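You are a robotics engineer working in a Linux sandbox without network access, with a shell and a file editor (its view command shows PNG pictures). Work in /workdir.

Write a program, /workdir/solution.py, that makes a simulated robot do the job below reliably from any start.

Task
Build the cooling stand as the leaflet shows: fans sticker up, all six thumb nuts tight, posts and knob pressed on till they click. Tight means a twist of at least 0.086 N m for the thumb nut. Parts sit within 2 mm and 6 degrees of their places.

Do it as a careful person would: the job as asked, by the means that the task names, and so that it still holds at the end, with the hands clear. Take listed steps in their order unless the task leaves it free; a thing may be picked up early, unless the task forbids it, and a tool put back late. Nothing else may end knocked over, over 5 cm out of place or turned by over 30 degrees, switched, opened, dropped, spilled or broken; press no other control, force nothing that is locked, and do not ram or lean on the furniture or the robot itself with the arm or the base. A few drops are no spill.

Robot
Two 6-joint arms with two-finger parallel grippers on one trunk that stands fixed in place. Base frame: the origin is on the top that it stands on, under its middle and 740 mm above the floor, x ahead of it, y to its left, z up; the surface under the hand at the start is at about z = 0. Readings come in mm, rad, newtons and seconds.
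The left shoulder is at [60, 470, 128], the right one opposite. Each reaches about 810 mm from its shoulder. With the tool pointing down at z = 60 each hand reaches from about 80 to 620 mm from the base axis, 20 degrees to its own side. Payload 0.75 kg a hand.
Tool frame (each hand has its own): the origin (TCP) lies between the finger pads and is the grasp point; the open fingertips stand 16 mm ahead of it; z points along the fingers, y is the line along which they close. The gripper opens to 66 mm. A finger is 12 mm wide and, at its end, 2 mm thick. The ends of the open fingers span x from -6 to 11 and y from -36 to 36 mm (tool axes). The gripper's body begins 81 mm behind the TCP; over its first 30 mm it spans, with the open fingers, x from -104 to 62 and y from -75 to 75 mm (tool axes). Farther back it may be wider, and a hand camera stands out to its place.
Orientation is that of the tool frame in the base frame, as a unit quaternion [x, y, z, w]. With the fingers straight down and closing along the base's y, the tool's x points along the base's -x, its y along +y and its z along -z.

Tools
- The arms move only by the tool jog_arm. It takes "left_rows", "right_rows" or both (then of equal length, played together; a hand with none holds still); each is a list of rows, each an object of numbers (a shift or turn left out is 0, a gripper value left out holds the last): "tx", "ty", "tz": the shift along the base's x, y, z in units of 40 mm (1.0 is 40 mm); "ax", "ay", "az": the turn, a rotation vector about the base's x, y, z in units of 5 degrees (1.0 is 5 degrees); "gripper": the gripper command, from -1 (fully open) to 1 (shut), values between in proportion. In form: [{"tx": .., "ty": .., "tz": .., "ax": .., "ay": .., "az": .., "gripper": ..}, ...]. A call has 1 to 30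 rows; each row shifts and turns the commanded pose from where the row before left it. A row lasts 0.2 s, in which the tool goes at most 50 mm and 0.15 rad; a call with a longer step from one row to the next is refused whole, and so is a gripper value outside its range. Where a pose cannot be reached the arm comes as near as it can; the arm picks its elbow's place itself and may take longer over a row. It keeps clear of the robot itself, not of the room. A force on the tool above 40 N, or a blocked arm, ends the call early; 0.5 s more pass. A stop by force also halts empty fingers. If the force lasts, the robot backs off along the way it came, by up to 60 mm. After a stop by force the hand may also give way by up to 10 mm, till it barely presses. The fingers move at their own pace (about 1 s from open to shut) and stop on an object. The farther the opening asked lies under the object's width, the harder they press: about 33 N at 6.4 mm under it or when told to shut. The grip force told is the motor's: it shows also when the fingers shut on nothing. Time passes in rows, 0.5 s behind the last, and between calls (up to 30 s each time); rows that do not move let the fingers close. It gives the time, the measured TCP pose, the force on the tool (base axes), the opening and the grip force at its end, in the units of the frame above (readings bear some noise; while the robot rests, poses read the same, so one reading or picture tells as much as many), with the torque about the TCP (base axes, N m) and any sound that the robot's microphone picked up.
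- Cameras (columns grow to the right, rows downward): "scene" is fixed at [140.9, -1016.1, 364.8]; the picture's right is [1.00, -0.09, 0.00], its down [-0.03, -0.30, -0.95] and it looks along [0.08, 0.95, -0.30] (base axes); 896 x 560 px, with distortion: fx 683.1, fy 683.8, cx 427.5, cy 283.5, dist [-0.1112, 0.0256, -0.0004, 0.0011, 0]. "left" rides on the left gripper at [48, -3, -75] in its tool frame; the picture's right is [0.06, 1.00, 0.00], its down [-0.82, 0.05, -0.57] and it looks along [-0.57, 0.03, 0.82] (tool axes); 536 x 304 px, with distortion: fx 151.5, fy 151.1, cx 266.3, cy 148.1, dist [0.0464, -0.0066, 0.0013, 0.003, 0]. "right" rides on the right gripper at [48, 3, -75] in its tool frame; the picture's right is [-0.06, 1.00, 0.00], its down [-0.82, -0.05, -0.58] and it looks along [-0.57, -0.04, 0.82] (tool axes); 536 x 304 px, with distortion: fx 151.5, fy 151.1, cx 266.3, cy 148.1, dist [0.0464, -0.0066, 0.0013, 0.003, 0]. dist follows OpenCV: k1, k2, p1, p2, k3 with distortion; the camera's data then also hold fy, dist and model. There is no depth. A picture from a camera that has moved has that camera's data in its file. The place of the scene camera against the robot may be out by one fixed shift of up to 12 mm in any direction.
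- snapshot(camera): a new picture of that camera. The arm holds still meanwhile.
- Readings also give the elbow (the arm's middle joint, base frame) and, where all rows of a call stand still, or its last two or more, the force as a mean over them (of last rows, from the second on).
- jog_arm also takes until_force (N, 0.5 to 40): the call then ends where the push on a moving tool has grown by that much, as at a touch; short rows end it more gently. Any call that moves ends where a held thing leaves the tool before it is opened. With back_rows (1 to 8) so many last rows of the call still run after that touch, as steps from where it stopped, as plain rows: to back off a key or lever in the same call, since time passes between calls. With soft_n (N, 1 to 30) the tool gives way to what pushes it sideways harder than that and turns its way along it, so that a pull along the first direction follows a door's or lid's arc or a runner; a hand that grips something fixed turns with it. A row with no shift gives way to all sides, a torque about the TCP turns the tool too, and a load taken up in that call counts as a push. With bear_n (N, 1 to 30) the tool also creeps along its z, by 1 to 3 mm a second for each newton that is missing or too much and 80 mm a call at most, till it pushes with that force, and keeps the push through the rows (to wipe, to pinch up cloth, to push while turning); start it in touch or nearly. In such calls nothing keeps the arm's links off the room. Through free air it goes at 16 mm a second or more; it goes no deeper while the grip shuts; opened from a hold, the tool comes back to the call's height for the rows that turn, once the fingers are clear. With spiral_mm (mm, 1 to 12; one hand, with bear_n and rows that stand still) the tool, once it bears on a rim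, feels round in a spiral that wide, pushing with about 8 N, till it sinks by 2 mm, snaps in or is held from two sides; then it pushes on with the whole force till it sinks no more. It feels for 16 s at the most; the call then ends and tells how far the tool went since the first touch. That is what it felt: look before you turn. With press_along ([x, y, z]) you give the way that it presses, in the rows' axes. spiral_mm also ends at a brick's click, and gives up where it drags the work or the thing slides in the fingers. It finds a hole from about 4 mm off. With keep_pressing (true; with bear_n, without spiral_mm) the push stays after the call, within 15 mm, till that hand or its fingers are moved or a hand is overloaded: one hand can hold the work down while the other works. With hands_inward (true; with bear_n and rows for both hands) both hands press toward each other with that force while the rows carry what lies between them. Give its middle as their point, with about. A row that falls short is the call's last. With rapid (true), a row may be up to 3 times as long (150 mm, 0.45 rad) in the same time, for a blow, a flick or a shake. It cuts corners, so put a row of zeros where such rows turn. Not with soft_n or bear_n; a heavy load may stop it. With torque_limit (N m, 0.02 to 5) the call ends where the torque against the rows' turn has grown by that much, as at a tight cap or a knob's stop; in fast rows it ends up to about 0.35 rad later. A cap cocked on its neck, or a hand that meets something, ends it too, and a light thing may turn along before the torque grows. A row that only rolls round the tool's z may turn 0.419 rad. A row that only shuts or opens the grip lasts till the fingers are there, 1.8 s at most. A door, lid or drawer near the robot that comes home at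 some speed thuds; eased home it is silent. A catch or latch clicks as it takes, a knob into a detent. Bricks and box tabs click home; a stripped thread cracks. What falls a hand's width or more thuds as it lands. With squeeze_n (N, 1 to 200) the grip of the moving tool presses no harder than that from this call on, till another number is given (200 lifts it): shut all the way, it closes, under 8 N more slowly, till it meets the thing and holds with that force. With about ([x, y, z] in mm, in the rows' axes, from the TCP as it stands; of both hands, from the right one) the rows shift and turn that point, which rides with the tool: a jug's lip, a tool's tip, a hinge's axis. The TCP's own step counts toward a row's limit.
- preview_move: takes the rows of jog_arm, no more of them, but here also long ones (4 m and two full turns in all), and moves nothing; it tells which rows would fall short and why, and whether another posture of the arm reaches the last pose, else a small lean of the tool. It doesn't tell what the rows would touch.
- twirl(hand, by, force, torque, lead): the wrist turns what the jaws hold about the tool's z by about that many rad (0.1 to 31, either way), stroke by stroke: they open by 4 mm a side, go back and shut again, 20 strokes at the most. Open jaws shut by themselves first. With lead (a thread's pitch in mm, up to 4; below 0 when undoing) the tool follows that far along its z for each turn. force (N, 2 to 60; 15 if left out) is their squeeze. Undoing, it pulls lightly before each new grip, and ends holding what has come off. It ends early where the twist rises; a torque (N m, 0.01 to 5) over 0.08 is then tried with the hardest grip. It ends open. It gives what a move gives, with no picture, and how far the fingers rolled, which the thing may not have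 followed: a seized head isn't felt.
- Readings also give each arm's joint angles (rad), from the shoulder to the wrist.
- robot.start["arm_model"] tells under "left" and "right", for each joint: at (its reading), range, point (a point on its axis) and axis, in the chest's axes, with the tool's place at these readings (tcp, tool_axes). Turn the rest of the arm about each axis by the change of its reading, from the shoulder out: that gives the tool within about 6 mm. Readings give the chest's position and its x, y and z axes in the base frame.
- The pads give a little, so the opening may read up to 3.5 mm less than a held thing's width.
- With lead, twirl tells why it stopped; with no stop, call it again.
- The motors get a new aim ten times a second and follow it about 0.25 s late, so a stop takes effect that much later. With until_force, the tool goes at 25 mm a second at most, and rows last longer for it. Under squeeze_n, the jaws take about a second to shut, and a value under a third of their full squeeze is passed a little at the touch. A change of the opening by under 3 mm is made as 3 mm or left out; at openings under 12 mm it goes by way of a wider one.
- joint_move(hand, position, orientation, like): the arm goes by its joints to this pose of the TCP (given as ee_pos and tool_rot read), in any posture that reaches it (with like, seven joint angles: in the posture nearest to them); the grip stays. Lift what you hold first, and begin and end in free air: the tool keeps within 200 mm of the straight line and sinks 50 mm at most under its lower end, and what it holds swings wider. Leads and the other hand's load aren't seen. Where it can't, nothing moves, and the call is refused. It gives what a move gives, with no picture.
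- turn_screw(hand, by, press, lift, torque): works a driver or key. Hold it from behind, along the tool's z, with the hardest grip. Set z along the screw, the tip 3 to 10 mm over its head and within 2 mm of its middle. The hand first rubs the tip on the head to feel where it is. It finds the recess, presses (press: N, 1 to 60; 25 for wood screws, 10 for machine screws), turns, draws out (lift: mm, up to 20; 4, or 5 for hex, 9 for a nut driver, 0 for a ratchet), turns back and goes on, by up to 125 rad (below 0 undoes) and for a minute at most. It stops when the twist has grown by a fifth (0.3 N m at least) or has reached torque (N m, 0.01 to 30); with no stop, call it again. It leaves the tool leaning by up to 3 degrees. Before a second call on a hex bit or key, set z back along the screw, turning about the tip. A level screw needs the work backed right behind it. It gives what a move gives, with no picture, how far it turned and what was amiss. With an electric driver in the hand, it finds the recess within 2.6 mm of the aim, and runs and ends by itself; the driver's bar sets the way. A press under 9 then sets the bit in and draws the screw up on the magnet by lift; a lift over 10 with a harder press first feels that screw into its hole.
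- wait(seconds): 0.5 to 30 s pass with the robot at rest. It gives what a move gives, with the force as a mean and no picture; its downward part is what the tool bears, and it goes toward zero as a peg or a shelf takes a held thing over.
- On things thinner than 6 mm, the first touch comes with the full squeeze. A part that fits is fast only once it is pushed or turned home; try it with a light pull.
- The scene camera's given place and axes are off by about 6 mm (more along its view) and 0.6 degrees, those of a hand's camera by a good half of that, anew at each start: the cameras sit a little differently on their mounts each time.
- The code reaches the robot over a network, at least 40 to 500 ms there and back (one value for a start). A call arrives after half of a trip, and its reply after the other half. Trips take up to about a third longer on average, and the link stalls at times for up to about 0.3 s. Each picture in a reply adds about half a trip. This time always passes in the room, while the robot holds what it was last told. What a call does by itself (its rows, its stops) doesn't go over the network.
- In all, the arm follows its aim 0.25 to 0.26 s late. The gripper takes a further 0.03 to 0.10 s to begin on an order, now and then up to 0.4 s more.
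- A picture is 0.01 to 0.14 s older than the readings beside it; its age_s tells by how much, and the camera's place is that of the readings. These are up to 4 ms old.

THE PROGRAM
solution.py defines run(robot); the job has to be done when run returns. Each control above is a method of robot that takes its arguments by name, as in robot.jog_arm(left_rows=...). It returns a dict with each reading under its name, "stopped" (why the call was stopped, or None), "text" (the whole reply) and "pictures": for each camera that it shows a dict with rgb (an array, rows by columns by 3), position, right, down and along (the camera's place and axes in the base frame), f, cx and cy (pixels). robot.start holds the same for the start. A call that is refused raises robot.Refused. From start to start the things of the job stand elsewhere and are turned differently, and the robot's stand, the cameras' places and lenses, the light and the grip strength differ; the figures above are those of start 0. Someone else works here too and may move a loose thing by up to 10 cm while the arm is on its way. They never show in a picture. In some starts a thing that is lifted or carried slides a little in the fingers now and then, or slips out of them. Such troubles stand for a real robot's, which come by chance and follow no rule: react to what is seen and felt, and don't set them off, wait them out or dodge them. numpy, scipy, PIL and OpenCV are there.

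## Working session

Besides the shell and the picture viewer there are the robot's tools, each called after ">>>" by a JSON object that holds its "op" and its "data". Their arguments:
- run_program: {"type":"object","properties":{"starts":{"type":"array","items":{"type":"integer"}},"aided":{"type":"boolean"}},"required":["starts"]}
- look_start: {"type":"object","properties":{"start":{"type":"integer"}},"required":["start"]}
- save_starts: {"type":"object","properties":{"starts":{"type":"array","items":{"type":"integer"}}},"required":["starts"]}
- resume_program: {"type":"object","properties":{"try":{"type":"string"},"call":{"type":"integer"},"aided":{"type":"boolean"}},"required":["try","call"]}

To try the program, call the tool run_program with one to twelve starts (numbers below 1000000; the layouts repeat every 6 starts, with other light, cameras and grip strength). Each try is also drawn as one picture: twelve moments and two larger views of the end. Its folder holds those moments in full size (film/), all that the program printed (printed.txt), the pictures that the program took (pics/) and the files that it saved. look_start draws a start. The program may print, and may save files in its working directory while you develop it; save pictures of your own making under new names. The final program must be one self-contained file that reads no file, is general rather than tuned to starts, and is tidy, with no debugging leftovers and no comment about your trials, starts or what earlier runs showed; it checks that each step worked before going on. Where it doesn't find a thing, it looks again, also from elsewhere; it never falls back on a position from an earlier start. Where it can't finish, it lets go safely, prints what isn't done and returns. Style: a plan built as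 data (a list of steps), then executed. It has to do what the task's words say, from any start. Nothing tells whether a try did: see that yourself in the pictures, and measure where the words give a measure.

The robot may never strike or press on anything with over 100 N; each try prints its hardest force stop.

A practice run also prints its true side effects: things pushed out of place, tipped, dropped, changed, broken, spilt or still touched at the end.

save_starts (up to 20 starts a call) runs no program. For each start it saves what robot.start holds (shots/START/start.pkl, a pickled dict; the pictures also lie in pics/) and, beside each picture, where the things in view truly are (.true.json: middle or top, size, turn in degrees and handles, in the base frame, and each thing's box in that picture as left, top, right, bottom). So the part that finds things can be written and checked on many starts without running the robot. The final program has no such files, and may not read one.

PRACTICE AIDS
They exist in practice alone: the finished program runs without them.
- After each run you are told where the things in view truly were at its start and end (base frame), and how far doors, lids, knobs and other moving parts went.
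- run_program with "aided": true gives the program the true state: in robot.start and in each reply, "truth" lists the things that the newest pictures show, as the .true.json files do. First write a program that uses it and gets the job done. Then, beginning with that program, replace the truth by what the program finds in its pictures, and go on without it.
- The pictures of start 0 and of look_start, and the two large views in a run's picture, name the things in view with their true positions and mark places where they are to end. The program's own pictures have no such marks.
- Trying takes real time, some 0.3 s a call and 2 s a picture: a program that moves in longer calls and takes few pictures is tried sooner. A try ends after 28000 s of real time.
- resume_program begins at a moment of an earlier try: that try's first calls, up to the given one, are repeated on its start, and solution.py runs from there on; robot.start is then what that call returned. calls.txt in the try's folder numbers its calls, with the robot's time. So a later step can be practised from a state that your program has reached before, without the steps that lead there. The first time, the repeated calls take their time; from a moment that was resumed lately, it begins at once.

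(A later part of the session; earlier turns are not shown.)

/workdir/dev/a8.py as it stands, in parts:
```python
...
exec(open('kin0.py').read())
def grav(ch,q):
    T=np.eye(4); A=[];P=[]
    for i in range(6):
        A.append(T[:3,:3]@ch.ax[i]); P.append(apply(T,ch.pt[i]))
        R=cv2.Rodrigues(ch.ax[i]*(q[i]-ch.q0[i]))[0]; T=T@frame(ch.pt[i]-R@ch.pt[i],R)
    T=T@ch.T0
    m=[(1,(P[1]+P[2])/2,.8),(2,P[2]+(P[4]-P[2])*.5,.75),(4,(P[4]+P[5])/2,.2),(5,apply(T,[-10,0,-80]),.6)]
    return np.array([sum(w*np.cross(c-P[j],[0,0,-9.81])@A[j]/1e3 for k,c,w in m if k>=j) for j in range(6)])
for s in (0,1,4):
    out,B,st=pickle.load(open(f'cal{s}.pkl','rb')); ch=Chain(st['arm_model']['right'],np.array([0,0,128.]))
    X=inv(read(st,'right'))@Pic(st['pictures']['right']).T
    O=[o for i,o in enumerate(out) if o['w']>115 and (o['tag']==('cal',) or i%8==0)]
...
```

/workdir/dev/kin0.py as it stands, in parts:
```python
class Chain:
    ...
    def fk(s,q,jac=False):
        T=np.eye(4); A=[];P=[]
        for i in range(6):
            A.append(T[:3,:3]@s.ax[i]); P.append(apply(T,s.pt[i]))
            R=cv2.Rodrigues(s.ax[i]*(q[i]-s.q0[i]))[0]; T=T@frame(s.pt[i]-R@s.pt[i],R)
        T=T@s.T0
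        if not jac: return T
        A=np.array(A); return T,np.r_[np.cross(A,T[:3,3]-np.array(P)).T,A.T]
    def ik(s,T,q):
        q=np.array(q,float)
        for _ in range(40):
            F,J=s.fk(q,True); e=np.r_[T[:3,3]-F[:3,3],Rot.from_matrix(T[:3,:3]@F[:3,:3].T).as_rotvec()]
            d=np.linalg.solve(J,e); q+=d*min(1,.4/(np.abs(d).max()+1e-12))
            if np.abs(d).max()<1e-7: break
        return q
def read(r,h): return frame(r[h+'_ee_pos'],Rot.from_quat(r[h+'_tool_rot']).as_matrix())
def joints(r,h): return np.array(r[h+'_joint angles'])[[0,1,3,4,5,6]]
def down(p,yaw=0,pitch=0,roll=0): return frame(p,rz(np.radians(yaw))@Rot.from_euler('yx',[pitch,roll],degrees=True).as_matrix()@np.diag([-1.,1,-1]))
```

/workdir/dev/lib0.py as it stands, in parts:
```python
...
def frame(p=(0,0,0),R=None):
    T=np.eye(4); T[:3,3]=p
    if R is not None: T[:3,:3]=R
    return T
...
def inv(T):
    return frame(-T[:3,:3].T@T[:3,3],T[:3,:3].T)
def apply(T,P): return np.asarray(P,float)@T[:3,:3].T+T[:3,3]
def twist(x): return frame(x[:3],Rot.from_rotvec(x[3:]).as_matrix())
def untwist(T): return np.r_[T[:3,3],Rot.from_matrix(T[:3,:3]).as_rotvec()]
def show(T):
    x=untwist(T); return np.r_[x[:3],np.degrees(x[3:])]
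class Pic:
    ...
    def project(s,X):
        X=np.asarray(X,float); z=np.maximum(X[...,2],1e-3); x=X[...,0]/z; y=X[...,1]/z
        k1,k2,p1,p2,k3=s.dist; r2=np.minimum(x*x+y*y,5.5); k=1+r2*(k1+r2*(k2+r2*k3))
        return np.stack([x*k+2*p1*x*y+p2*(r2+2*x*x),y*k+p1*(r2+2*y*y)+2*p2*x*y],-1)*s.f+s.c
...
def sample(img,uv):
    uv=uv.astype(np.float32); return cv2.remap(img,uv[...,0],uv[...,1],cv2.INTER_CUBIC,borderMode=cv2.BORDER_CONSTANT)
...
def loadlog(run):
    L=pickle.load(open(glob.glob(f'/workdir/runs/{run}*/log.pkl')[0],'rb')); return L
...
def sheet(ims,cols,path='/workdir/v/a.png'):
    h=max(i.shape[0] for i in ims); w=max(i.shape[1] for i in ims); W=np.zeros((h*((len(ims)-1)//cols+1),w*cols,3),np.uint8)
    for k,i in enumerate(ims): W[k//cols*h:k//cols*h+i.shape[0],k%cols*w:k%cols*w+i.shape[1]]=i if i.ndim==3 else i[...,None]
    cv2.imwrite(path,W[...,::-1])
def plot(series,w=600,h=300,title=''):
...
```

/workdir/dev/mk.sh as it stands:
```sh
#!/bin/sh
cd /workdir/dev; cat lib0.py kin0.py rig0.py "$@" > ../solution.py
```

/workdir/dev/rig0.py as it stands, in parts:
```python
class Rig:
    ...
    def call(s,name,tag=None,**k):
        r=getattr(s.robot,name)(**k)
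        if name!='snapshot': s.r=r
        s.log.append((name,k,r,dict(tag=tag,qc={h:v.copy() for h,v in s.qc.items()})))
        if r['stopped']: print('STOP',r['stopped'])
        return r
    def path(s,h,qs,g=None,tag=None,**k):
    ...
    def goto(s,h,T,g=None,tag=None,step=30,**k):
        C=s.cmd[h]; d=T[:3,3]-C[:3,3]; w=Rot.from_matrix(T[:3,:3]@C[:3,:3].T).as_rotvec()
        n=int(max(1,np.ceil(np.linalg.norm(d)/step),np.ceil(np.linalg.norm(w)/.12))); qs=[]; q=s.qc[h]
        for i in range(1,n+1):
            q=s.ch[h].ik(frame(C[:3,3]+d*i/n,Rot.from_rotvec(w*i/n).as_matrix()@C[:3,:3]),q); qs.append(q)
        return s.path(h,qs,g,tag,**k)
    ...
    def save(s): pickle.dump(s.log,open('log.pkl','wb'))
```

View /workdir/v/a.png

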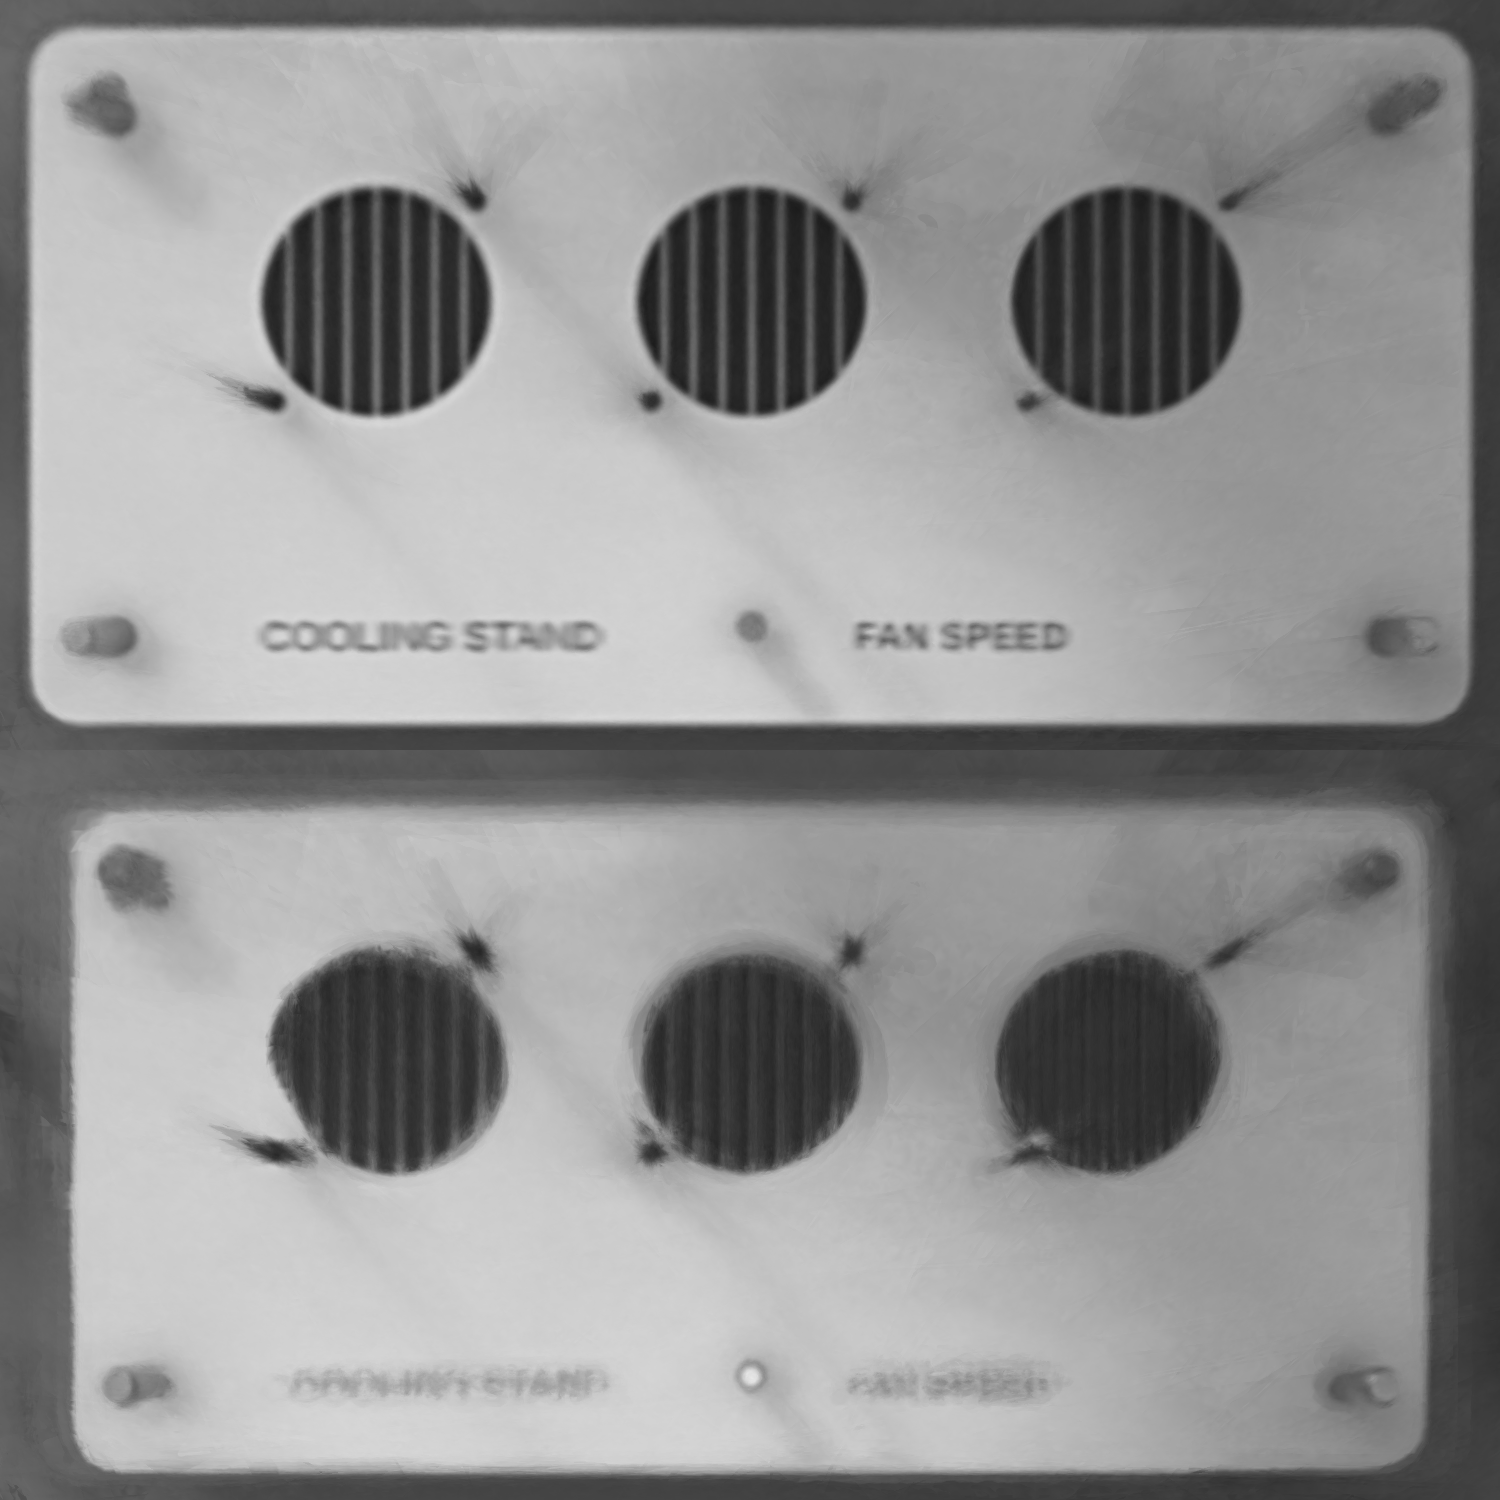

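```bash
cd /workdir/dev; cat > a11.py <<'E'
from lib0 import *
from scipy.optimize import least_squares
exec(open('kin0.py').read())
src=open('a8.py').read(); exec(src[src.index('def grav'):src.index('for s in')])
R=pickle.load(open('a10.pkl','rb'))
for s in (0,1,4):
    out,B,st=pickle.load(open(f'cal{s}.pkl','rb')); ch=Chain(st['arm_model']['right'],np.array([0,0,128.]))
    O=[o for i,o in enumerate(out) if o['w']>115 and (o['tag']==('cal',) or i%8==0)]
    X=inv(read(st,'right'))@Pic(st['pictures']['right']).T
    X=frame(X[:3,3],X[:3,:3])@twist(np.mean([untwist(inv(X)@inv(read(o['r'],'right'))@o['cam']) for o in out[:56]],0))
    Q=np.array([ch.ik(o['cam']@inv(X),joints(o['r'],'right')) for o in O]); G=np.array([grav(ch,q) for q in Q])
    for mode in (0,1,2):
        def res(x):
            r=[]; Bx=B@twist(np.r_[x[12:15],0,0,0] if mode<2 else np.r_[x[12:15],x[22:24],0])
            for q,g,(p,T) in zip(Q,G,R[s]):
                C=ch.fk(q+x[:6]+(x[15:21]*g if mode else 0))@twist(x[6:12])@X
                r.append(show(inv(C@inv(X))@Bx@inv(T)@inv(X)))
            return np.r_[(np.array(r)/[.3,.3,.3,.1,.1,.1]).ravel(),x[:6]/.1,x[6:9]/10,x[9:12]/.02,x[12:15]/20,x[15:]/.03]
        f=least_squares(res,np.zeros(24),x_scale=np.r_[[.01]*6,[1]*3,[.01]*3,[1]*3,[.01]*9],loss='soft_l1',max_nfev=15); x=f.x
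        r=f.fun[:6*len(O)].reshape(-1,6)*[.3,.3,.3,.1,.1,.1]
        print(s,mode,'rms',r.std(0))
        if mode: print('    dq',np.degrees(x[:6]),'X',x[6:9],np.degrees(x[9:12]),'B',x[12:15],np.degrees(x[22:24]),'c',x[15:21]*1e3)
# side views of studs and pegs
ims=[]
for (x,y,zmax) in ((-20,-5,44),(20,35,44),(0,-50,20),(127,-52,20),(-127,-52,20),(127,52,20)):
    A=[]
    for s in R:
        for p,T in R[s]:
            c=inv(T)[:3,3]; d=np.array([x,y])-c[:2]; l=np.linalg.norm(d)
            if l/c[2]<.45 or np.hypot(l,c[2])>260: continue
            e=np.array([-d[1],d[0],0])/l; U,Z=np.meshgrid(np.arange(-10,10,.1),np.arange(44,-4,-.1))
            uv=p.project(apply(T,np.array([x,y,0])+U[...,None]*e+Z[...,None]*[0,0,1]))
            r=sample(p.gray,uv)
            if r.min()>0 and np.median(r)>90: A.append(r/np.median(r))
    print(len(A))
    if A: ims.append(np.clip(np.median(A,0)*170,0,255).astype(np.uint8))
sheet(ims,6)
E
time python3 a11.py 2>&1 | grep -v -i warn
```

```text
0 0 rms [0.413 0.316 0.533 0.083 0.101 0.074]
0 1 rms [0.509 0.546 0.651 0.111 0.122 0.077]
    dq [-1.436 -1.311  0.643  4.44  -0.713 -2.934] X [ 2.779 -2.786 -2.295] [-0.082  0.131 -2.924] B [-2.849  1.093 -0.917] [0. 0.] c [-0.     0.753  0.527 11.102  7.859  0.451]
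0 2 rms [0.38  0.374 0.398 0.083 0.102 0.07 ]
    dq [-1.544 -0.627  1.098  4.311 -0.746 -3.167] X [ 2.96  -2.901 -5.521] [-0.099  0.077 -2.771] B [-3.191  3.922  1.723] [ 0.168 -0.087] c [ 0.    -0.093 -4.155  2.93   4.619  1.415]
1 0 rms [0.452 0.571 0.583 0.132 0.139 0.053]
1 1 rms [0.353 0.366 0.265 0.125 0.14  0.056]
    dq [ 0.075 -0.131  0.728 -1.824  2.281 -1.955] X [ 4.003 -0.027 -2.76 ] [ 0.137  0.297 -0.074] B [ 2.849 -5.699  3.607] [0. 0.] c [ 0.    -0.087 -3.578  1.81   5.211 18.418]
1 2 rms [0.337 0.329 0.251 0.086 0.124 0.051]
    dq [ 0.044 -0.864  0.524 -1.783  2.298 -1.99 ] X [ 4.068 -0.014 -3.534] [ 0.114  0.285 -0.075] B [ 1.102 -4.3    9.711] [0.584 0.758] c [ 0.    -0.401 -3.2   -5.79   1.61  12.978]
4 0 rms [0.633 0.399 0.542 0.139 0.145 0.087]
4 1 rms [0.597 0.353 0.47  0.148 0.132 0.076]
    dq [-0.994  0.038  0.407  5.126  2.894 -0.539] X [ 2.275 -0.55   2.806] [ 0.079 -0.058 -0.022] B [ -4.537 -12.879   4.616] [0. 0.] c [ -0.     -0.365  -4.683 -10.076  -7.22   -9.704]
4 2 rms [0.437 0.331 0.311 0.093 0.151 0.054]
    dq [-0.859 -0.349  0.145  4.761  2.823 -0.348] X [ 2.116 -0.425  3.444] [ 0.105 -0.164 -0.006] B [ -4.764 -11.404   5.517] [0.587 0.2  ] c [-0.    -0.235 -3.057 -5.439 -5.187 -5.81 ]
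14
39
21
5
20
9
real	0m24.531s
user	0m24.135s
sys	0m0.467s
```

View /workdir/v/a.png

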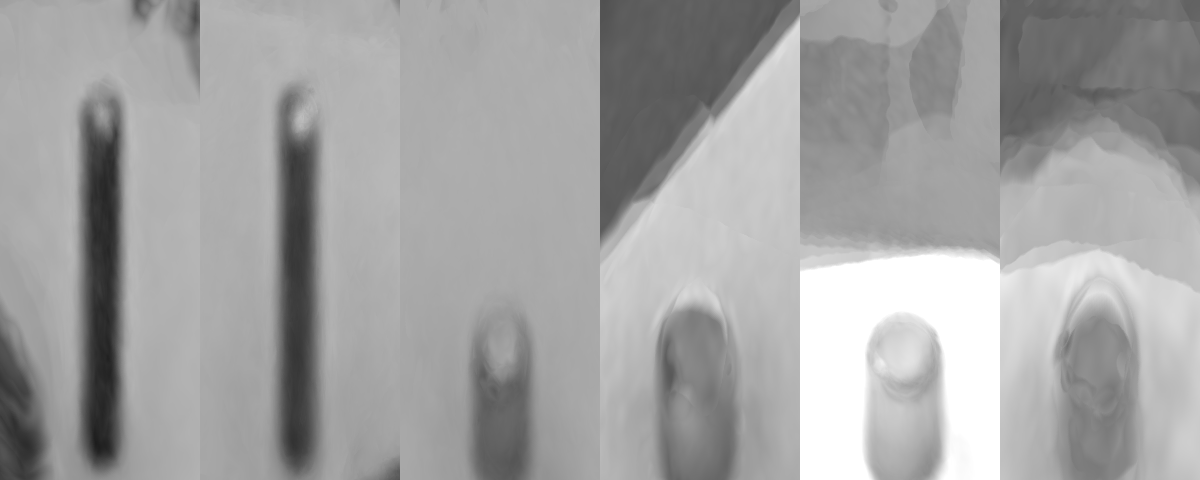

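```bash
cd /workdir
cd dev; cat > e2.py <<'E'
def run(robot):
    g=Rig(robot); h='right'; ch=g.ch[h]
    try:
        g.goto('left',down((330,330,250)))
        g.goto(h,down((300,-300,200)))
        g.goto(h,down((285,-206,130),0,3,3))
        for k in range(12): g.path(h,[g.qc[h]],tag=('zero',))
        for k in range(30): g.goto(h,down((285,-206,130-k-1),0,3,3),tag=('down',))
        for k in range(30): g.goto(h,down((285,-206+.3*k+.3,100),0,3,3),tag=('side',))
        d=np.array([5,17,5,5,5,5])*1e-3; rng=np.random.default_rng(1)
        for rep in (1,2):
          for k in range(8):
            T=down((285+rng.uniform(-20,20),-206+rng.uniform(-20,20),110+rng.uniform(-10,10)),0,3,3); q=ch.ik(T,g.qc[h])
            g.goto(h,T,tag=('go',))
            for it in range(3):
                g.path(h,[q+d*a*(-1)**i for i,a in enumerate(np.linspace(3,.75,8)) for _ in range(rep)]+[q],tag=('dither',rep,k,it))
    finally: g.save()
E
./mk.sh e2.py
```

```text
(no output)
```

>>> {"op": "run_program", "data": {"starts": [2,3], "aided": true}}

```text
start 2: the program crashed; ended at 62 s after 77 calls; force stops 0; side effects: none; picture: runs/006_start2/film.png
truly, at the start (base frame, mm): cooling stand base middle [224.0, -214.0, 31.0], turned -114.0 degrees; dust filter middle [226.0, 117.0, 4.0], turned -113.0 degrees; white fan middle [169.0, -1.0, 8.0], turned -70.0 degrees; finger guard middle [251.0, -436.0, 11.0], turned -89.0 degrees; dust filter middle [306.0, 90.0, 4.0], turned -90.0 degrees; white fan middle [280.0, -3.0, 8.0], turned -110.0 degrees; finger guard middle [333.0, -435.0, 11.0], turned -89.0 degrees; dust filter middle [398.0, 94.0, 4.0], turned -67.0 degrees; white fan middle [402.0, 0.0, 8.0], turned -80.0 degrees; finger guard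 middle [415.0, -433.0, 11.0], turned -89.0 degrees; thumb nut middle [435.0, -149.0, 6.0], turned 110.0 degrees; thumb nut middle [452.0, -238.0, 6.0], turned 88.0 degrees; thumb nut middle [390.0, -130.0, 6.0], turned 100.0 degrees; thumb nut middle [406.0, -192.0, 6.0], turned 102.0 degrees; thumb nut middle [403.0, -256.0, 6.0], turned 105.0 degrees; thumb nut middle [409.0, -315.0, 6.0], turned 128.0 degrees
truly, at the end (base frame, mm): cooling stand base middle [224.0, -214.0, 31.0], turned -114.0 degrees; dust filter middle [226.0, 117.0, 4.0], turned -113.0 degrees; white fan middle [169.0, -1.0, 8.0], turned -70.0 degrees; finger guard middle [251.0, -436.0, 11.0], turned -89.0 degrees; dust filter middle [306.0, 90.0, 4.0], turned -90.0 degrees; white fan middle [280.0, -3.0, 8.0], turned -110.0 degrees; finger guard middle [333.0, -435.0, 11.0], turned -89.0 degrees; dust filter middle [398.0, 94.0, 4.0], turned -67.0 degrees; white fan middle [402.0, 0.0, 8.0], turned -80.0 degrees; finger guard middle [415.0, -433.0, 11.0], turned -89.0 degrees; thumb nut middle [435.0, -149.0, 6.0], turned 110.0 degrees; thumb nut middle [452.0, -238.0, 6.0], turned 88.0 degrees; thumb nut middle [390.0, -130.0, 6.0], turned 100.0 degrees; thumb nut middle [406.0, -192.0, 6.0], turned 102.0 degrees; thumb nut middle [403.0, -256.0, 6.0], turned 105.0 degrees; thumb nut middle [409.0, -315.0, 6.0], turned 128.0 degrees
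Traceback (most recent call last):
  File "solution.py", line 168, in run
    g.path(h,[q+d*a*(-1)**i for i,a in enumerate(np.linspace(3,.75,8)) for _ in range(rep)]+[q],tag=('dither',rep,k,it))
    ~~~~~~^^^^^^^^^^^^^^^^^^^^^^^^^^^^^^^^^^^^^^^^^^^^^^^^^^^^^^^^^^^^^^^^^^^^^^^^^^^^^^^^^^^^^^^^^^^^^^^^^^^^^^^^^^^^^^
  File "solution.py", line 143, in path
    for i in range(0,len(rows),30): r=s.call('jog_arm',tag,**{h+'_rows':rows[i:i+30]},**k)
                                      ~~~~~~^^^^^^^^^^^^^^^^^^^^^^^^^^^^^^^^^^^^^^^^^^^^^^
  File "solution.py", line 130, in call
    r=getattr(s.robot,name)(**k)
Refused: row 2 steps farther than a row can; nothing moved

start 3: the program crashed; ended at 63 s after 77 calls; force stops 0; side effects: none; picture: runs/006_start3/film.png
truly, at the start (base frame, mm): cooling stand base middle [241.0, -199.0, 31.0], turned -90.0 degrees; dust filter middle [115.0, -49.0, 4.0], turned -105.0 degrees; white fan middle [110.0, -134.0, 8.0], turned -82.0 degrees; finger guard middle [179.0, -389.0, 11.0], turned -95.0 degrees; dust filter middle [203.0, 118.0, 4.0], turned -91.0 degrees; white fan middle [275.0, 5.0, 8.0], turned -96.0 degrees; finger guard middle [260.0, -395.0, 11.0], turned -95.0 degrees; dust filter middle [472.0, 73.0, 4.0], turned -76.0 degrees; white fan middle [387.0, -6.0, 8.0], turned -94.0 degrees; finger guard middle [342.0, -402.0, 11.0], turned -95.0 degrees; thumb nut middle [403.0, -90.0, 6.0], turned 92.0 degrees; thumb nut middle [345.0, -140.0, 6.0], turned 78.0 degrees; thumb nut middle [351.0, -187.0, 6.0], turned 97.0 degrees; thumb nut middle [347.0, -268.0, 6.0], turned 122.0 degrees; thumb nut middle [415.0, -300.0, 6.0], turned 104.0 degrees; thumb nut middle [395.0, -208.0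, 6.0], turned 99.0 degrees
truly, at the end (base frame, mm): cooling stand base middle [241.0, -199.0, 31.0], turned -90.0 degrees; finger guard middle [179.0, -389.0, 11.0], turned -95.0 degrees; dust filter middle [203.0, 118.0, 4.0], turned -91.0 degrees; white fan middle [275.0, 5.0, 8.0], turned -96.0 degrees; finger guard middle [260.0, -395.0, 11.0], turned -95.0 degrees; dust filter middle [472.0, 73.0, 4.0], turned -76.0 degrees; white fan middle [387.0, -6.0, 8.0], turned -94.0 degrees; finger guard middle [342.0, -402.0, 11.0], turned -95.0 degrees; thumb nut middle [403.0, -90.0, 6.0], turned 92.0 degrees; thumb nut middle [345.0, -140.0, 6.0], turned 78.0 degrees; thumb nut middle [351.0, -187.0, 6.0], turned 97.0 degrees; thumb nut middle [347.0, -268.0, 6.0], turned 122.0 degrees; thumb nut middle [415.0, -300.0, 6.0], turned 104.0 degrees; thumb nut middle [395.0, -208.0, 6.0], turned 99.0 degrees; rest post middle [192.0, -469.0, 24.0], turned 91.0 degrees; rest post middle [272.0, -469.0, 24.0], turned 96.0 degrees
Traceback (most recent call last):
  File "solution.py", line 168, in run
    g.path(h,[q+d*a*(-1)**i for i,a in enumerate(np.linspace(3,.75,8)) for _ in range(rep)]+[q],tag=('dither',rep,k,it))
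    ~~~~~~^^^^^^^^^^^^^^^^^^^^^^^^^^^^^^^^^^^^^^^^^^^^^^^^^^^^^^^^^^^^^^^^^^^^^^^^^^^^^^^^^^^^^^^^^^^^^^^^^^^^^^^^^^^^^^
  File "solution.py", line 143, in path
    for i in range(0,len(rows),30): r=s.call('jog_arm',tag,**{h+'_rows':rows[i:i+30]},**k)
                                      ~~~~~~^^^^^^^^^^^^^^^^^^^^^^^^^^^^^^^^^^^^^^^^^^^^^^
  File "solution.py", line 130, in call
    r=getattr(s.robot,name)(**k)
Refused: row 2 steps farther than a row can; nothing moved
```

```bash
cd /workdir/dev; cat > a12.py <<'E'
from lib0 import *
exec(open('kin0.py').read())
P=[]
for s in (2,3):
    L=loadlog(f'006_start{s}'); ch=Chain(L[0][2]['arm_model']['right'],np.array([0,0,128.]))
    for tag in ('zero','down','side','dither'):
        D=[(x['qc']['right'],r) for n,k,r,x in L[1:] if x['tag'] and x['tag'][0]==tag]
        e=np.array([np.array(r['right_ee_pos'])-ch.fk(q)[:3,3] for q,r in D]); eq=np.array([q-joints(r,'right') for q,r in D])*1e3
        P.append(plot([(np.arange(len(e)),e[:,i]-e[:,i].mean()) for i in range(2)]+[(np.arange(len(e)),(e[:,2]-e[:,2].mean())/3)],450,220,f'{s} {tag}'))
        P.append(plot([(np.arange(len(e)),eq[:,i]) for i in range(6)],450,220,f'{s} {tag} e'))
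sheet(P,4)
E
python3 a12.py
```

```text
Traceback (most recent call last):
  File "/workdir/dev/a12.py", line 9, in <module>
    P.append(plot([(np.arange(len(e)),e[:,i]-e[:,i].mean()) for i in range(2)]+[(np.arange(len(e)),(e[:,2]-e[:,2].mean())/3)],450,220,f'{s} {tag}'))
                                      ~^^^^^
IndexError: too many indices for array: array is 1-dimensional, but 2 were indexed
```

View /workdir/v/a.png

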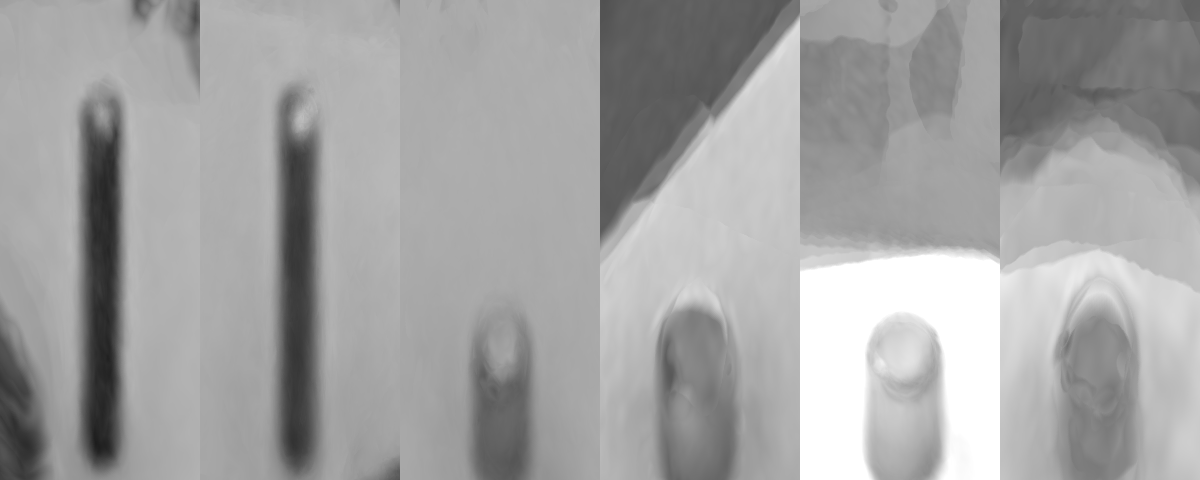

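```bash
cd /workdir/dev; sed -i "s/for tag in ('zero','down','side','dither'):/for tag in ('zero','down','side'):/; s/sheet(P,4)/sheet(P,4)/" a12.py; python3 a12.py
```

```text
(no output)
```

View /workdir/v/a.png

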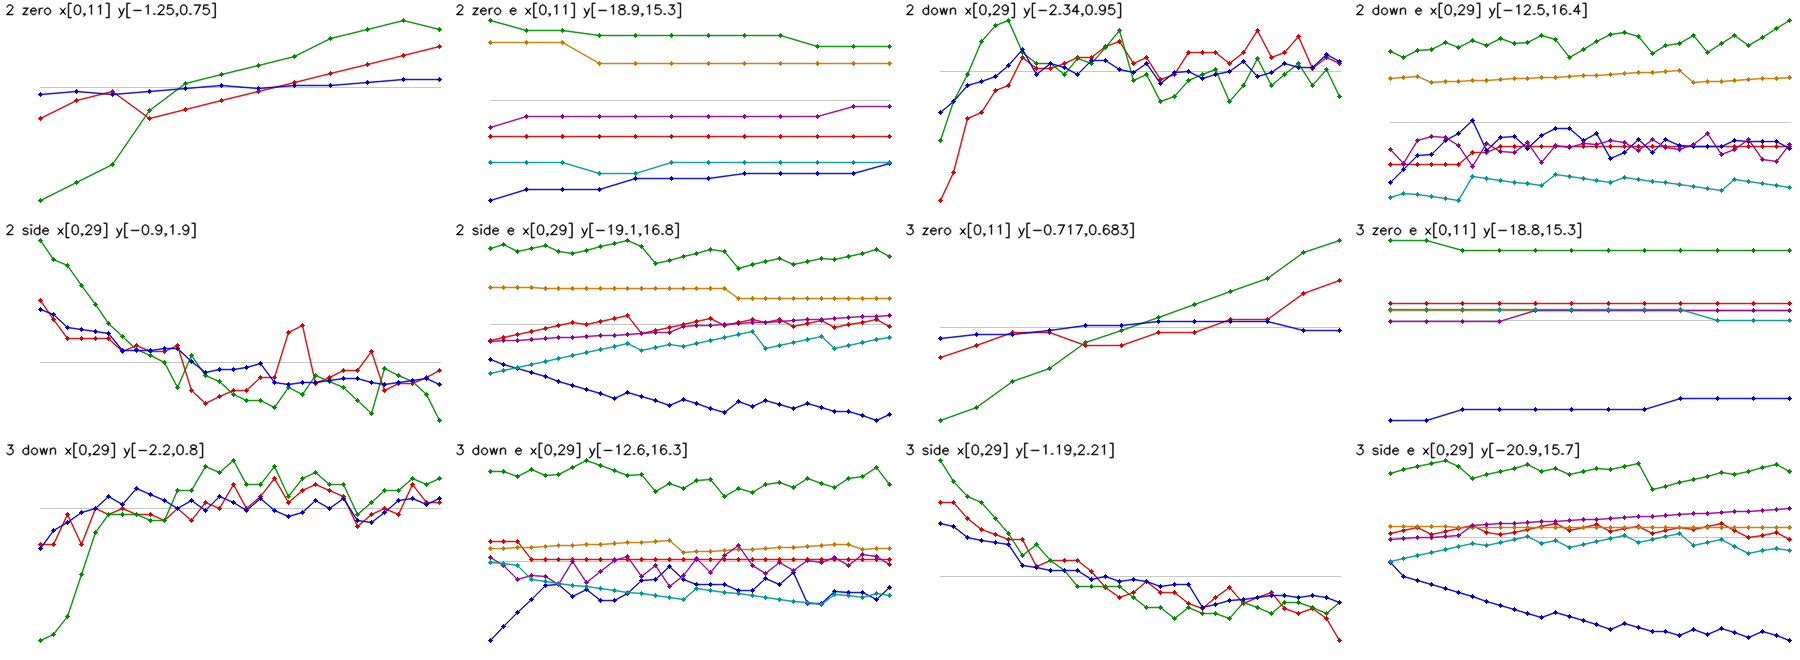

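```bash
cd /workdir/dev; cat > e3.py <<'E'
def run(robot):
    g=Rig(robot); h='right'; ch=g.ch[h]
    X=np.zeros((6,2)); X[:,1]=np.array([4,15,7,4,4,4])*1e-3; P=np.array([np.diag([.01**2,.003**2])]*6); rec=[]
    now=lambda: ch.ik(read(g.r,h),joints(g.r,h))
    def follow(qs,hold,tag):
        q0=now(); prev=q0; aims=[]; s=np.zeros(6); run_=np.zeros(6)
        for q in qs:
            dq=q-prev; sn=np.where(np.abs(dq)>2e-4,np.sign(dq),s); run_=np.where(sn==s,run_,0)+np.abs(dq); s=sn
            aims.append(q+X[:,0]+s*X[:,1]); prev=q
        peak=aims[-1]; g.path(h,aims+[peak]*hold+[qs[-1]+X[:,0]],tag=tag); q1=now()
        P[:,0,0]+=(.01*np.abs(qs[-1]-q0).max())**2+.0005**2
        for j in range(6):
            if s[j]:
                Hh=np.array([1,s[j]]); inn=peak[j]-q1[j]-Hh@X[j]; K=P[j]@Hh/(Hh@P[j]@Hh+.0015**2); X[j]+=K*inn; P[j]-=np.outer(K,Hh@P[j])
        rec.append(dict(tag=tag,q0=q0,q1=q1,want=qs[-1],peak=peak,s=s,run=run_,X=X.copy(),hold=hold))
    try:
        g.goto('left',down((330,330,250)))
        g.goto(h,down((300,-300,200)))
        rng=np.random.default_rng(1)
        for k in range(30):
            hold=1+k%3
            T=down((rng.uniform(150,400),rng.uniform(-350,-80),rng.uniform(105,125)),rng.uniform(-30,30),0,0); q=now(); qt=ch.ik(T,q)
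            n=int(np.ceil(np.abs(qt-q).max()/.06)); follow([q+(qt-q)*(i+1)/n for i in range(n)],hold,('go',k,0,T))
            for it in range(1,7):
                q=now(); F,J=ch.fk(q,True); d=qt-q
                d[np.abs(d)<np.array([3,4,3,3,3,3])*(1e-3 if it<3 else 1.7e-3)]=0; d[3:5]=0
                e=T[:2,3]-F[:2,3]-J[:2]@d
                d[3:5]=np.linalg.solve(J[:2,3:5],e); d[np.abs(d)<.8e-3]=0
                if not d.any(): break
                follow([q+d],hold,('fine',k,it,T))
                if np.linalg.norm(T[:2,3]-read(g.r,h)[:2,3])<.25 and it>1: break
            a=read(g.r,h); g.call('wait',seconds=1.5); b=read(g.r,h); q=now(); q[1]+=.018
            follow([q],hold,('sink',k,0,T)); print(k,hold,it,(a-T)[:3,3],'creep',(b-a)[:3,3],'sink',(read(g.r,h)-ch.fk(q))[:3,3],X[:,1]*1e3)
    finally: g.save(); pickle.dump(rec,open('rec.pkl','wb'))
E
./mk.sh e3.py
```

```text
(no output)
```

>>> {"op": "run_program", "data": {"starts": [3], "aided": true}}

```text
start 3: the program ran to its end; ended at 398 s after 227 calls; force stops 0; side effects: none; picture: runs/007_start3/film.png
truly, at the start (base frame, mm): cooling stand base middle [241.0, -199.0, 31.0], turned -90.0 degrees; dust filter middle [115.0, -49.0, 4.0], turned -105.0 degrees; white fan middle [110.0, -134.0, 8.0], turned -82.0 degrees; finger guard middle [179.0, -389.0, 11.0], turned -95.0 degrees; dust filter middle [203.0, 118.0, 4.0], turned -91.0 degrees; white fan middle [275.0, 5.0, 8.0], turned -96.0 degrees; finger guard middle [260.0, -395.0, 11.0], turned -95.0 degrees; dust filter middle [472.0, 73.0, 4.0], turned -76.0 degrees; white fan middle [387.0, -6.0, 8.0], turned -94.0 degrees; finger guard middle [342.0, -402.0, 11.0], turned -95.0 degrees; thumb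 nut middle [403.0, -90.0, 6.0], turned 92.0 degrees; thumb nut middle [345.0, -140.0, 6.0], turned 78.0 degrees; thumb nut middle [351.0, -187.0, 6.0], turned 97.0 degrees; thumb nut middle [347.0, -268.0, 6.0], turned 122.0 degrees; thumb nut middle [415.0, -300.0, 6.0], turned 104.0 degrees; thumb nut middle [395.0, -208.0, 6.0], turned 99.0 degrees
truly, at the end (base frame, mm): cooling stand base middle [241.0, -199.0, 31.0], turned -90.0 degrees; finger guard middle [179.0, -389.0, 11.0], turned -95.0 degrees; dust filter middle [203.0, 118.0, 4.0], turned -91.0 degrees; white fan middle [275.0, 5.0, 8.0], turned -96.0 degrees; finger guard middle [260.0, -395.0, 11.0], turned -95.0 degrees; dust filter middle [472.0, 73.0, 4.0], turned -76.0 degrees; white fan middle [387.0, -6.0, 8.0], turned -94.0 degrees; finger guard middle [342.0, -402.0, 11.0], turned -95.0 degrees; thumb nut middle [403.0, -90.0, 6.0], turned 92.0 degrees; thumb nut middle [345.0, -140.0, 6.0], turned 78.0 degrees; thumb nut middle [351.0, -187.0, 6.0], turned 97.0 degrees; thumb nut middle [347.0, -268.0, 6.0], turned 122.0 degrees; thumb nut middle [415.0, -300.0, 6.0], turned 104.0 degrees; thumb nut middle [395.0, -208.0, 6.0], turned 99.0 degrees; rest post middle [192.0, -469.0, 24.0], turned 91.0 degrees; rest post middle [272.0, -469.0, 24.0], turned 96.0 degrees
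002 -0.132  1.07 ] [ 4.403 14.372  9.076  3.892  4.585  3.744]
10 2 6 [-0.032  0.389 -0.559] creep [-0.2 -0.1 -0.1] sink [0.563 0.03  0.648] [ 4.231 14.898  8.576  3.848  4.345  3.712]
11 3 5 [ 0.03  -0.064  2.282] creep [0.1 0.1 0.3] sink [0.588 0.361 2.517] [ 4.238 15.106  8.382  3.538  4.36   3.641]
12 1 6 [0.319 0.001 0.734] creep [-0.1  0.3  0.2] sink [ 0.273  0.597 -0.24 ] [ 4.23  15.047  8.386  3.554  4.369  3.597]
13 2 2 [-0.004 -0.138  0.274] creep [-0.1 -0.1  0. ] sink [ 0.051 -0.03   0.44 ] [ 4.252 15.086  8.388  3.554  4.375  3.62 ]
14 3 4 [-0.007  0.053  0.169] creep [-0.1  0.1  0. ] sink [-0.689 -0.17   0.476] [ 4.117 15.086  8.463  3.677  4.421  3.584]
15 1 2 [-0.212 -0.015  0.386] creep [0.  0.1 0.1] sink [ 0.262 -0.275 -0.804] [ 3.926 14.977  8.507  3.591  4.431  3.599]
16 2 4 [-0.192 -0.007  0.696] creep [0.2 0.  0.1] sink [ 0.318 -0.492  0.032] [ 3.931 14.982  8.556  3.573  4.452  3.594]
17 3 4 [-0.164  0.009 -0.71 ] creep [0.1 0.1 0. ] sink [-0.026 -0.243 -0.282] [ 3.838 14.98   8.862  3.503  4.553  3.516]
18 1 1 [ 0.121 -0.034 -0.59 ] creep [-0.1  0.2  0. ] sink [-0.079  0.065  0.245] [ 3.842 15.026  8.876  3.494  4.561  3.519]
19 2 6 [ 0.235 -0.054 -0.337] creep [0.  0.  0.1] sink [ 0.211 -0.542  1.596] [ 3.86  15.026  8.874  3.502  4.447  3.592]
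20 3 4 [0.111 0.201 0.53 ] creep [-0.1  0.1  0.1] sink [-0.257  0.305  0.188] [ 3.861 14.922  8.606  3.305  4.359  3.612]
21 1 6 [ 0.281 -0.334  0.39 ] creep [ 0.  -0.1  0. ] sink [0.048 0.268 0.8  ] [ 3.861 14.918  8.572  3.282  4.353  3.544]
22 2 3 [ 0.213 -0.119 -0.127] creep [0.1 0.2 0.2] sink [-0.061 -0.044 -0.634] [ 3.838 14.78   8.514  3.185  4.34   3.289]
23 3 6 [ 0.436 -0.273  0.75 ] creep [0.1 0.1 0.2] sink [ 0.286 -0.119  0.049] [ 3.861 14.469  8.522  3.11   4.395  3.511]
24 1 3 [-0.08  -0.053  0.392] creep [0.  0.1 0.1] sink [0.218 0.496 1.339] [ 3.972 14.507  8.522  3.14   4.394  3.539]
25 2 6 [ 0.133  0.369 -0.146] creep [0.1 0.  0.1] sink [-0.284  0.108  0.345] [ 3.926 14.504  8.43   3.124  4.394  3.495]
26 3 6 [0.031 0.115 2.327] creep [0.2 0.  0.3] sink [-0.314  0.135 -0.691] [ 3.94  14.505  8.442  3.083  4.323  3.459]
27 1 6 [ 0.065 -0.568 -0.237] creep [0.  0.  0.1] sink [0.139 0.286 0.551] [ 3.941 14.505  8.442  3.056  4.452  3.463]
28 2 6 [-0.051 -0.245  0.742] creep [-0.1  0.1  0.1] sink [0.088 0.486 0.089] [ 3.867 14.5    8.443  3.06   4.456  3.463]
29 3 4 [ 0.04  -0.149 -1.1  ] creep [0.2 0.1 0.1] sink [-0.351  0.489  1.054] [ 3.864 14.447  8.443  3.029  4.332  3.485]
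```

```bash
cd /workdir/dev; cat > a13.py <<'E'
from lib0 import *
exec(open('kin0.py').read())
rec=pickle.load(open('../runs/007_start3/rec.pkl','rb')); L=loadlog('007_start3'); ch=Chain(L[0][2]['arm_model']['right'],np.array([0,0,128.]))
P=[]
for j in range(6):
    F=[r for r in rec if r['tag'][0]=='fine' and r['s'][j] and r['tag'][1]>2]
    S=[([(r['want']-r['q0'])[j]*1e3 for r in F if r['hold']==h],[(r['q1']-r['q0'])[j]*1e3 for r in F if r['hold']==h],0) for h in (1,2,3)]
    P.append(plot([s for s in S if len(s[0])],500,300,f'J{j} want vs got'))
    G=[r for r in rec if r['tag'][0]=='go' and r['tag'][1]>2]
    print(j,'go err',np.std([(r['q1']-r['want'])[j] for r in G])*1e3,'fine',np.std([(r['q1']-r['want'])[j] for r in F])*1e3,'unmoved',np.std([(r['q1']-r['q0'])[j] for r in rec if not r['s'][j]])*1e3)
for it in range(7):
    print(it,np.array([np.linalg.norm((ch.fk(r['q1'])-r['tag'][3])[:2,3]) for r in rec if r['tag'][0]!='sink' and r['tag'][2]==it]).round(1))
for j in range(6): P.append(plot([([ch.fk(r['q1'])[0,3]*0+np.hypot(*(ch.fk(r['q1'])[:2,3]-[60,-470])) for r in rec if r['s'][j]==s],[(r['peak']-r['q1'])[j]*1e3 for r in rec if r['s'][j]==s],0) for s in (1,-1) if any(r['s'][j]==s for r in rec)],500,300,f'J{j} e vs reach'))
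sheet(P,3)
E
python3 a13.py
```

```text
0 go err 4.524038502106087 fine 1.671349156100701 unmoved 1.0346794021958232
1 go err 5.9655825105464535 fine 3.063300670982894 unmoved 0.7204837648495717
2 go err 6.028987828390634 fine 3.5641400791642286 unmoved 0.9750415017263788
3 go err 7.3060126808394665 fine 3.255042856953108 unmoved 4.0089116184560725
4 go err 6.827434295427803 fine 2.8819471325355375 unmoved 1.7414913780631196
5 go err 8.004379573732328 fine 3.408488614421344 unmoved 2.3297495234221066
0 [4.  1.9 0.4 1.3 0.5 1.  2.3 0.2 1.1 0.5 2.1 1.2 0.6 1.  1.9 1.6 0.8 1.5 0.1 0.5 0.8 0.7 1.4 0.9 0.4 1.1 0.2 0.9 1.6 1.6]
1 [0.9 1.  0.  1.8 1.  3.1 1.4 1.6 2.5 1.3 3.2 1.2 0.6 0.1 1.7 1.7 0.9 1.2 1.6 0.9 0.4 0.6 1.  0.3 0.2 0.3 0.6 1.6 0.9]
2 [1.1 1.  0.5 0.5 0.1 0.  0.8 0.8 0.3 1.  0.8 1.4 0.5 0.4 0.2 0.7 0.8 0.6 0.5 0.8 0.3 0.5 1.5 0.3 0.6 0.5 0.7 0.8]
3 [0.4 0.3 0.5 0.4 0.3 0.8 0.  0.5 1.  1.1 0.5 0.5 0.5 0.7 0.7 0.3 1.2 0.2 0.8 0.1 0.3 0.8 0.8 0.7 1. ]
4 [0.1 0.3 0.3 0.4 0.4 0.8 0.7 0.6 0.6 0.4 0.1 0.2 0.2 1.  0.2 0.7 0.4 0.3 0.5 0.6 0.5 0.2]
5 [0.4 0.9 0.4 0.5 0.7 0.7 1.1 0.1 0.3 0.3 0.6 0.5 0.5 0.4 1.1 0.3]
6 [0.5 0.6 0.6 0.5 1.5 0.7 0.4 0.3 0.2 0.4 0.5 0.4 0.1 0.6 0.2]
```

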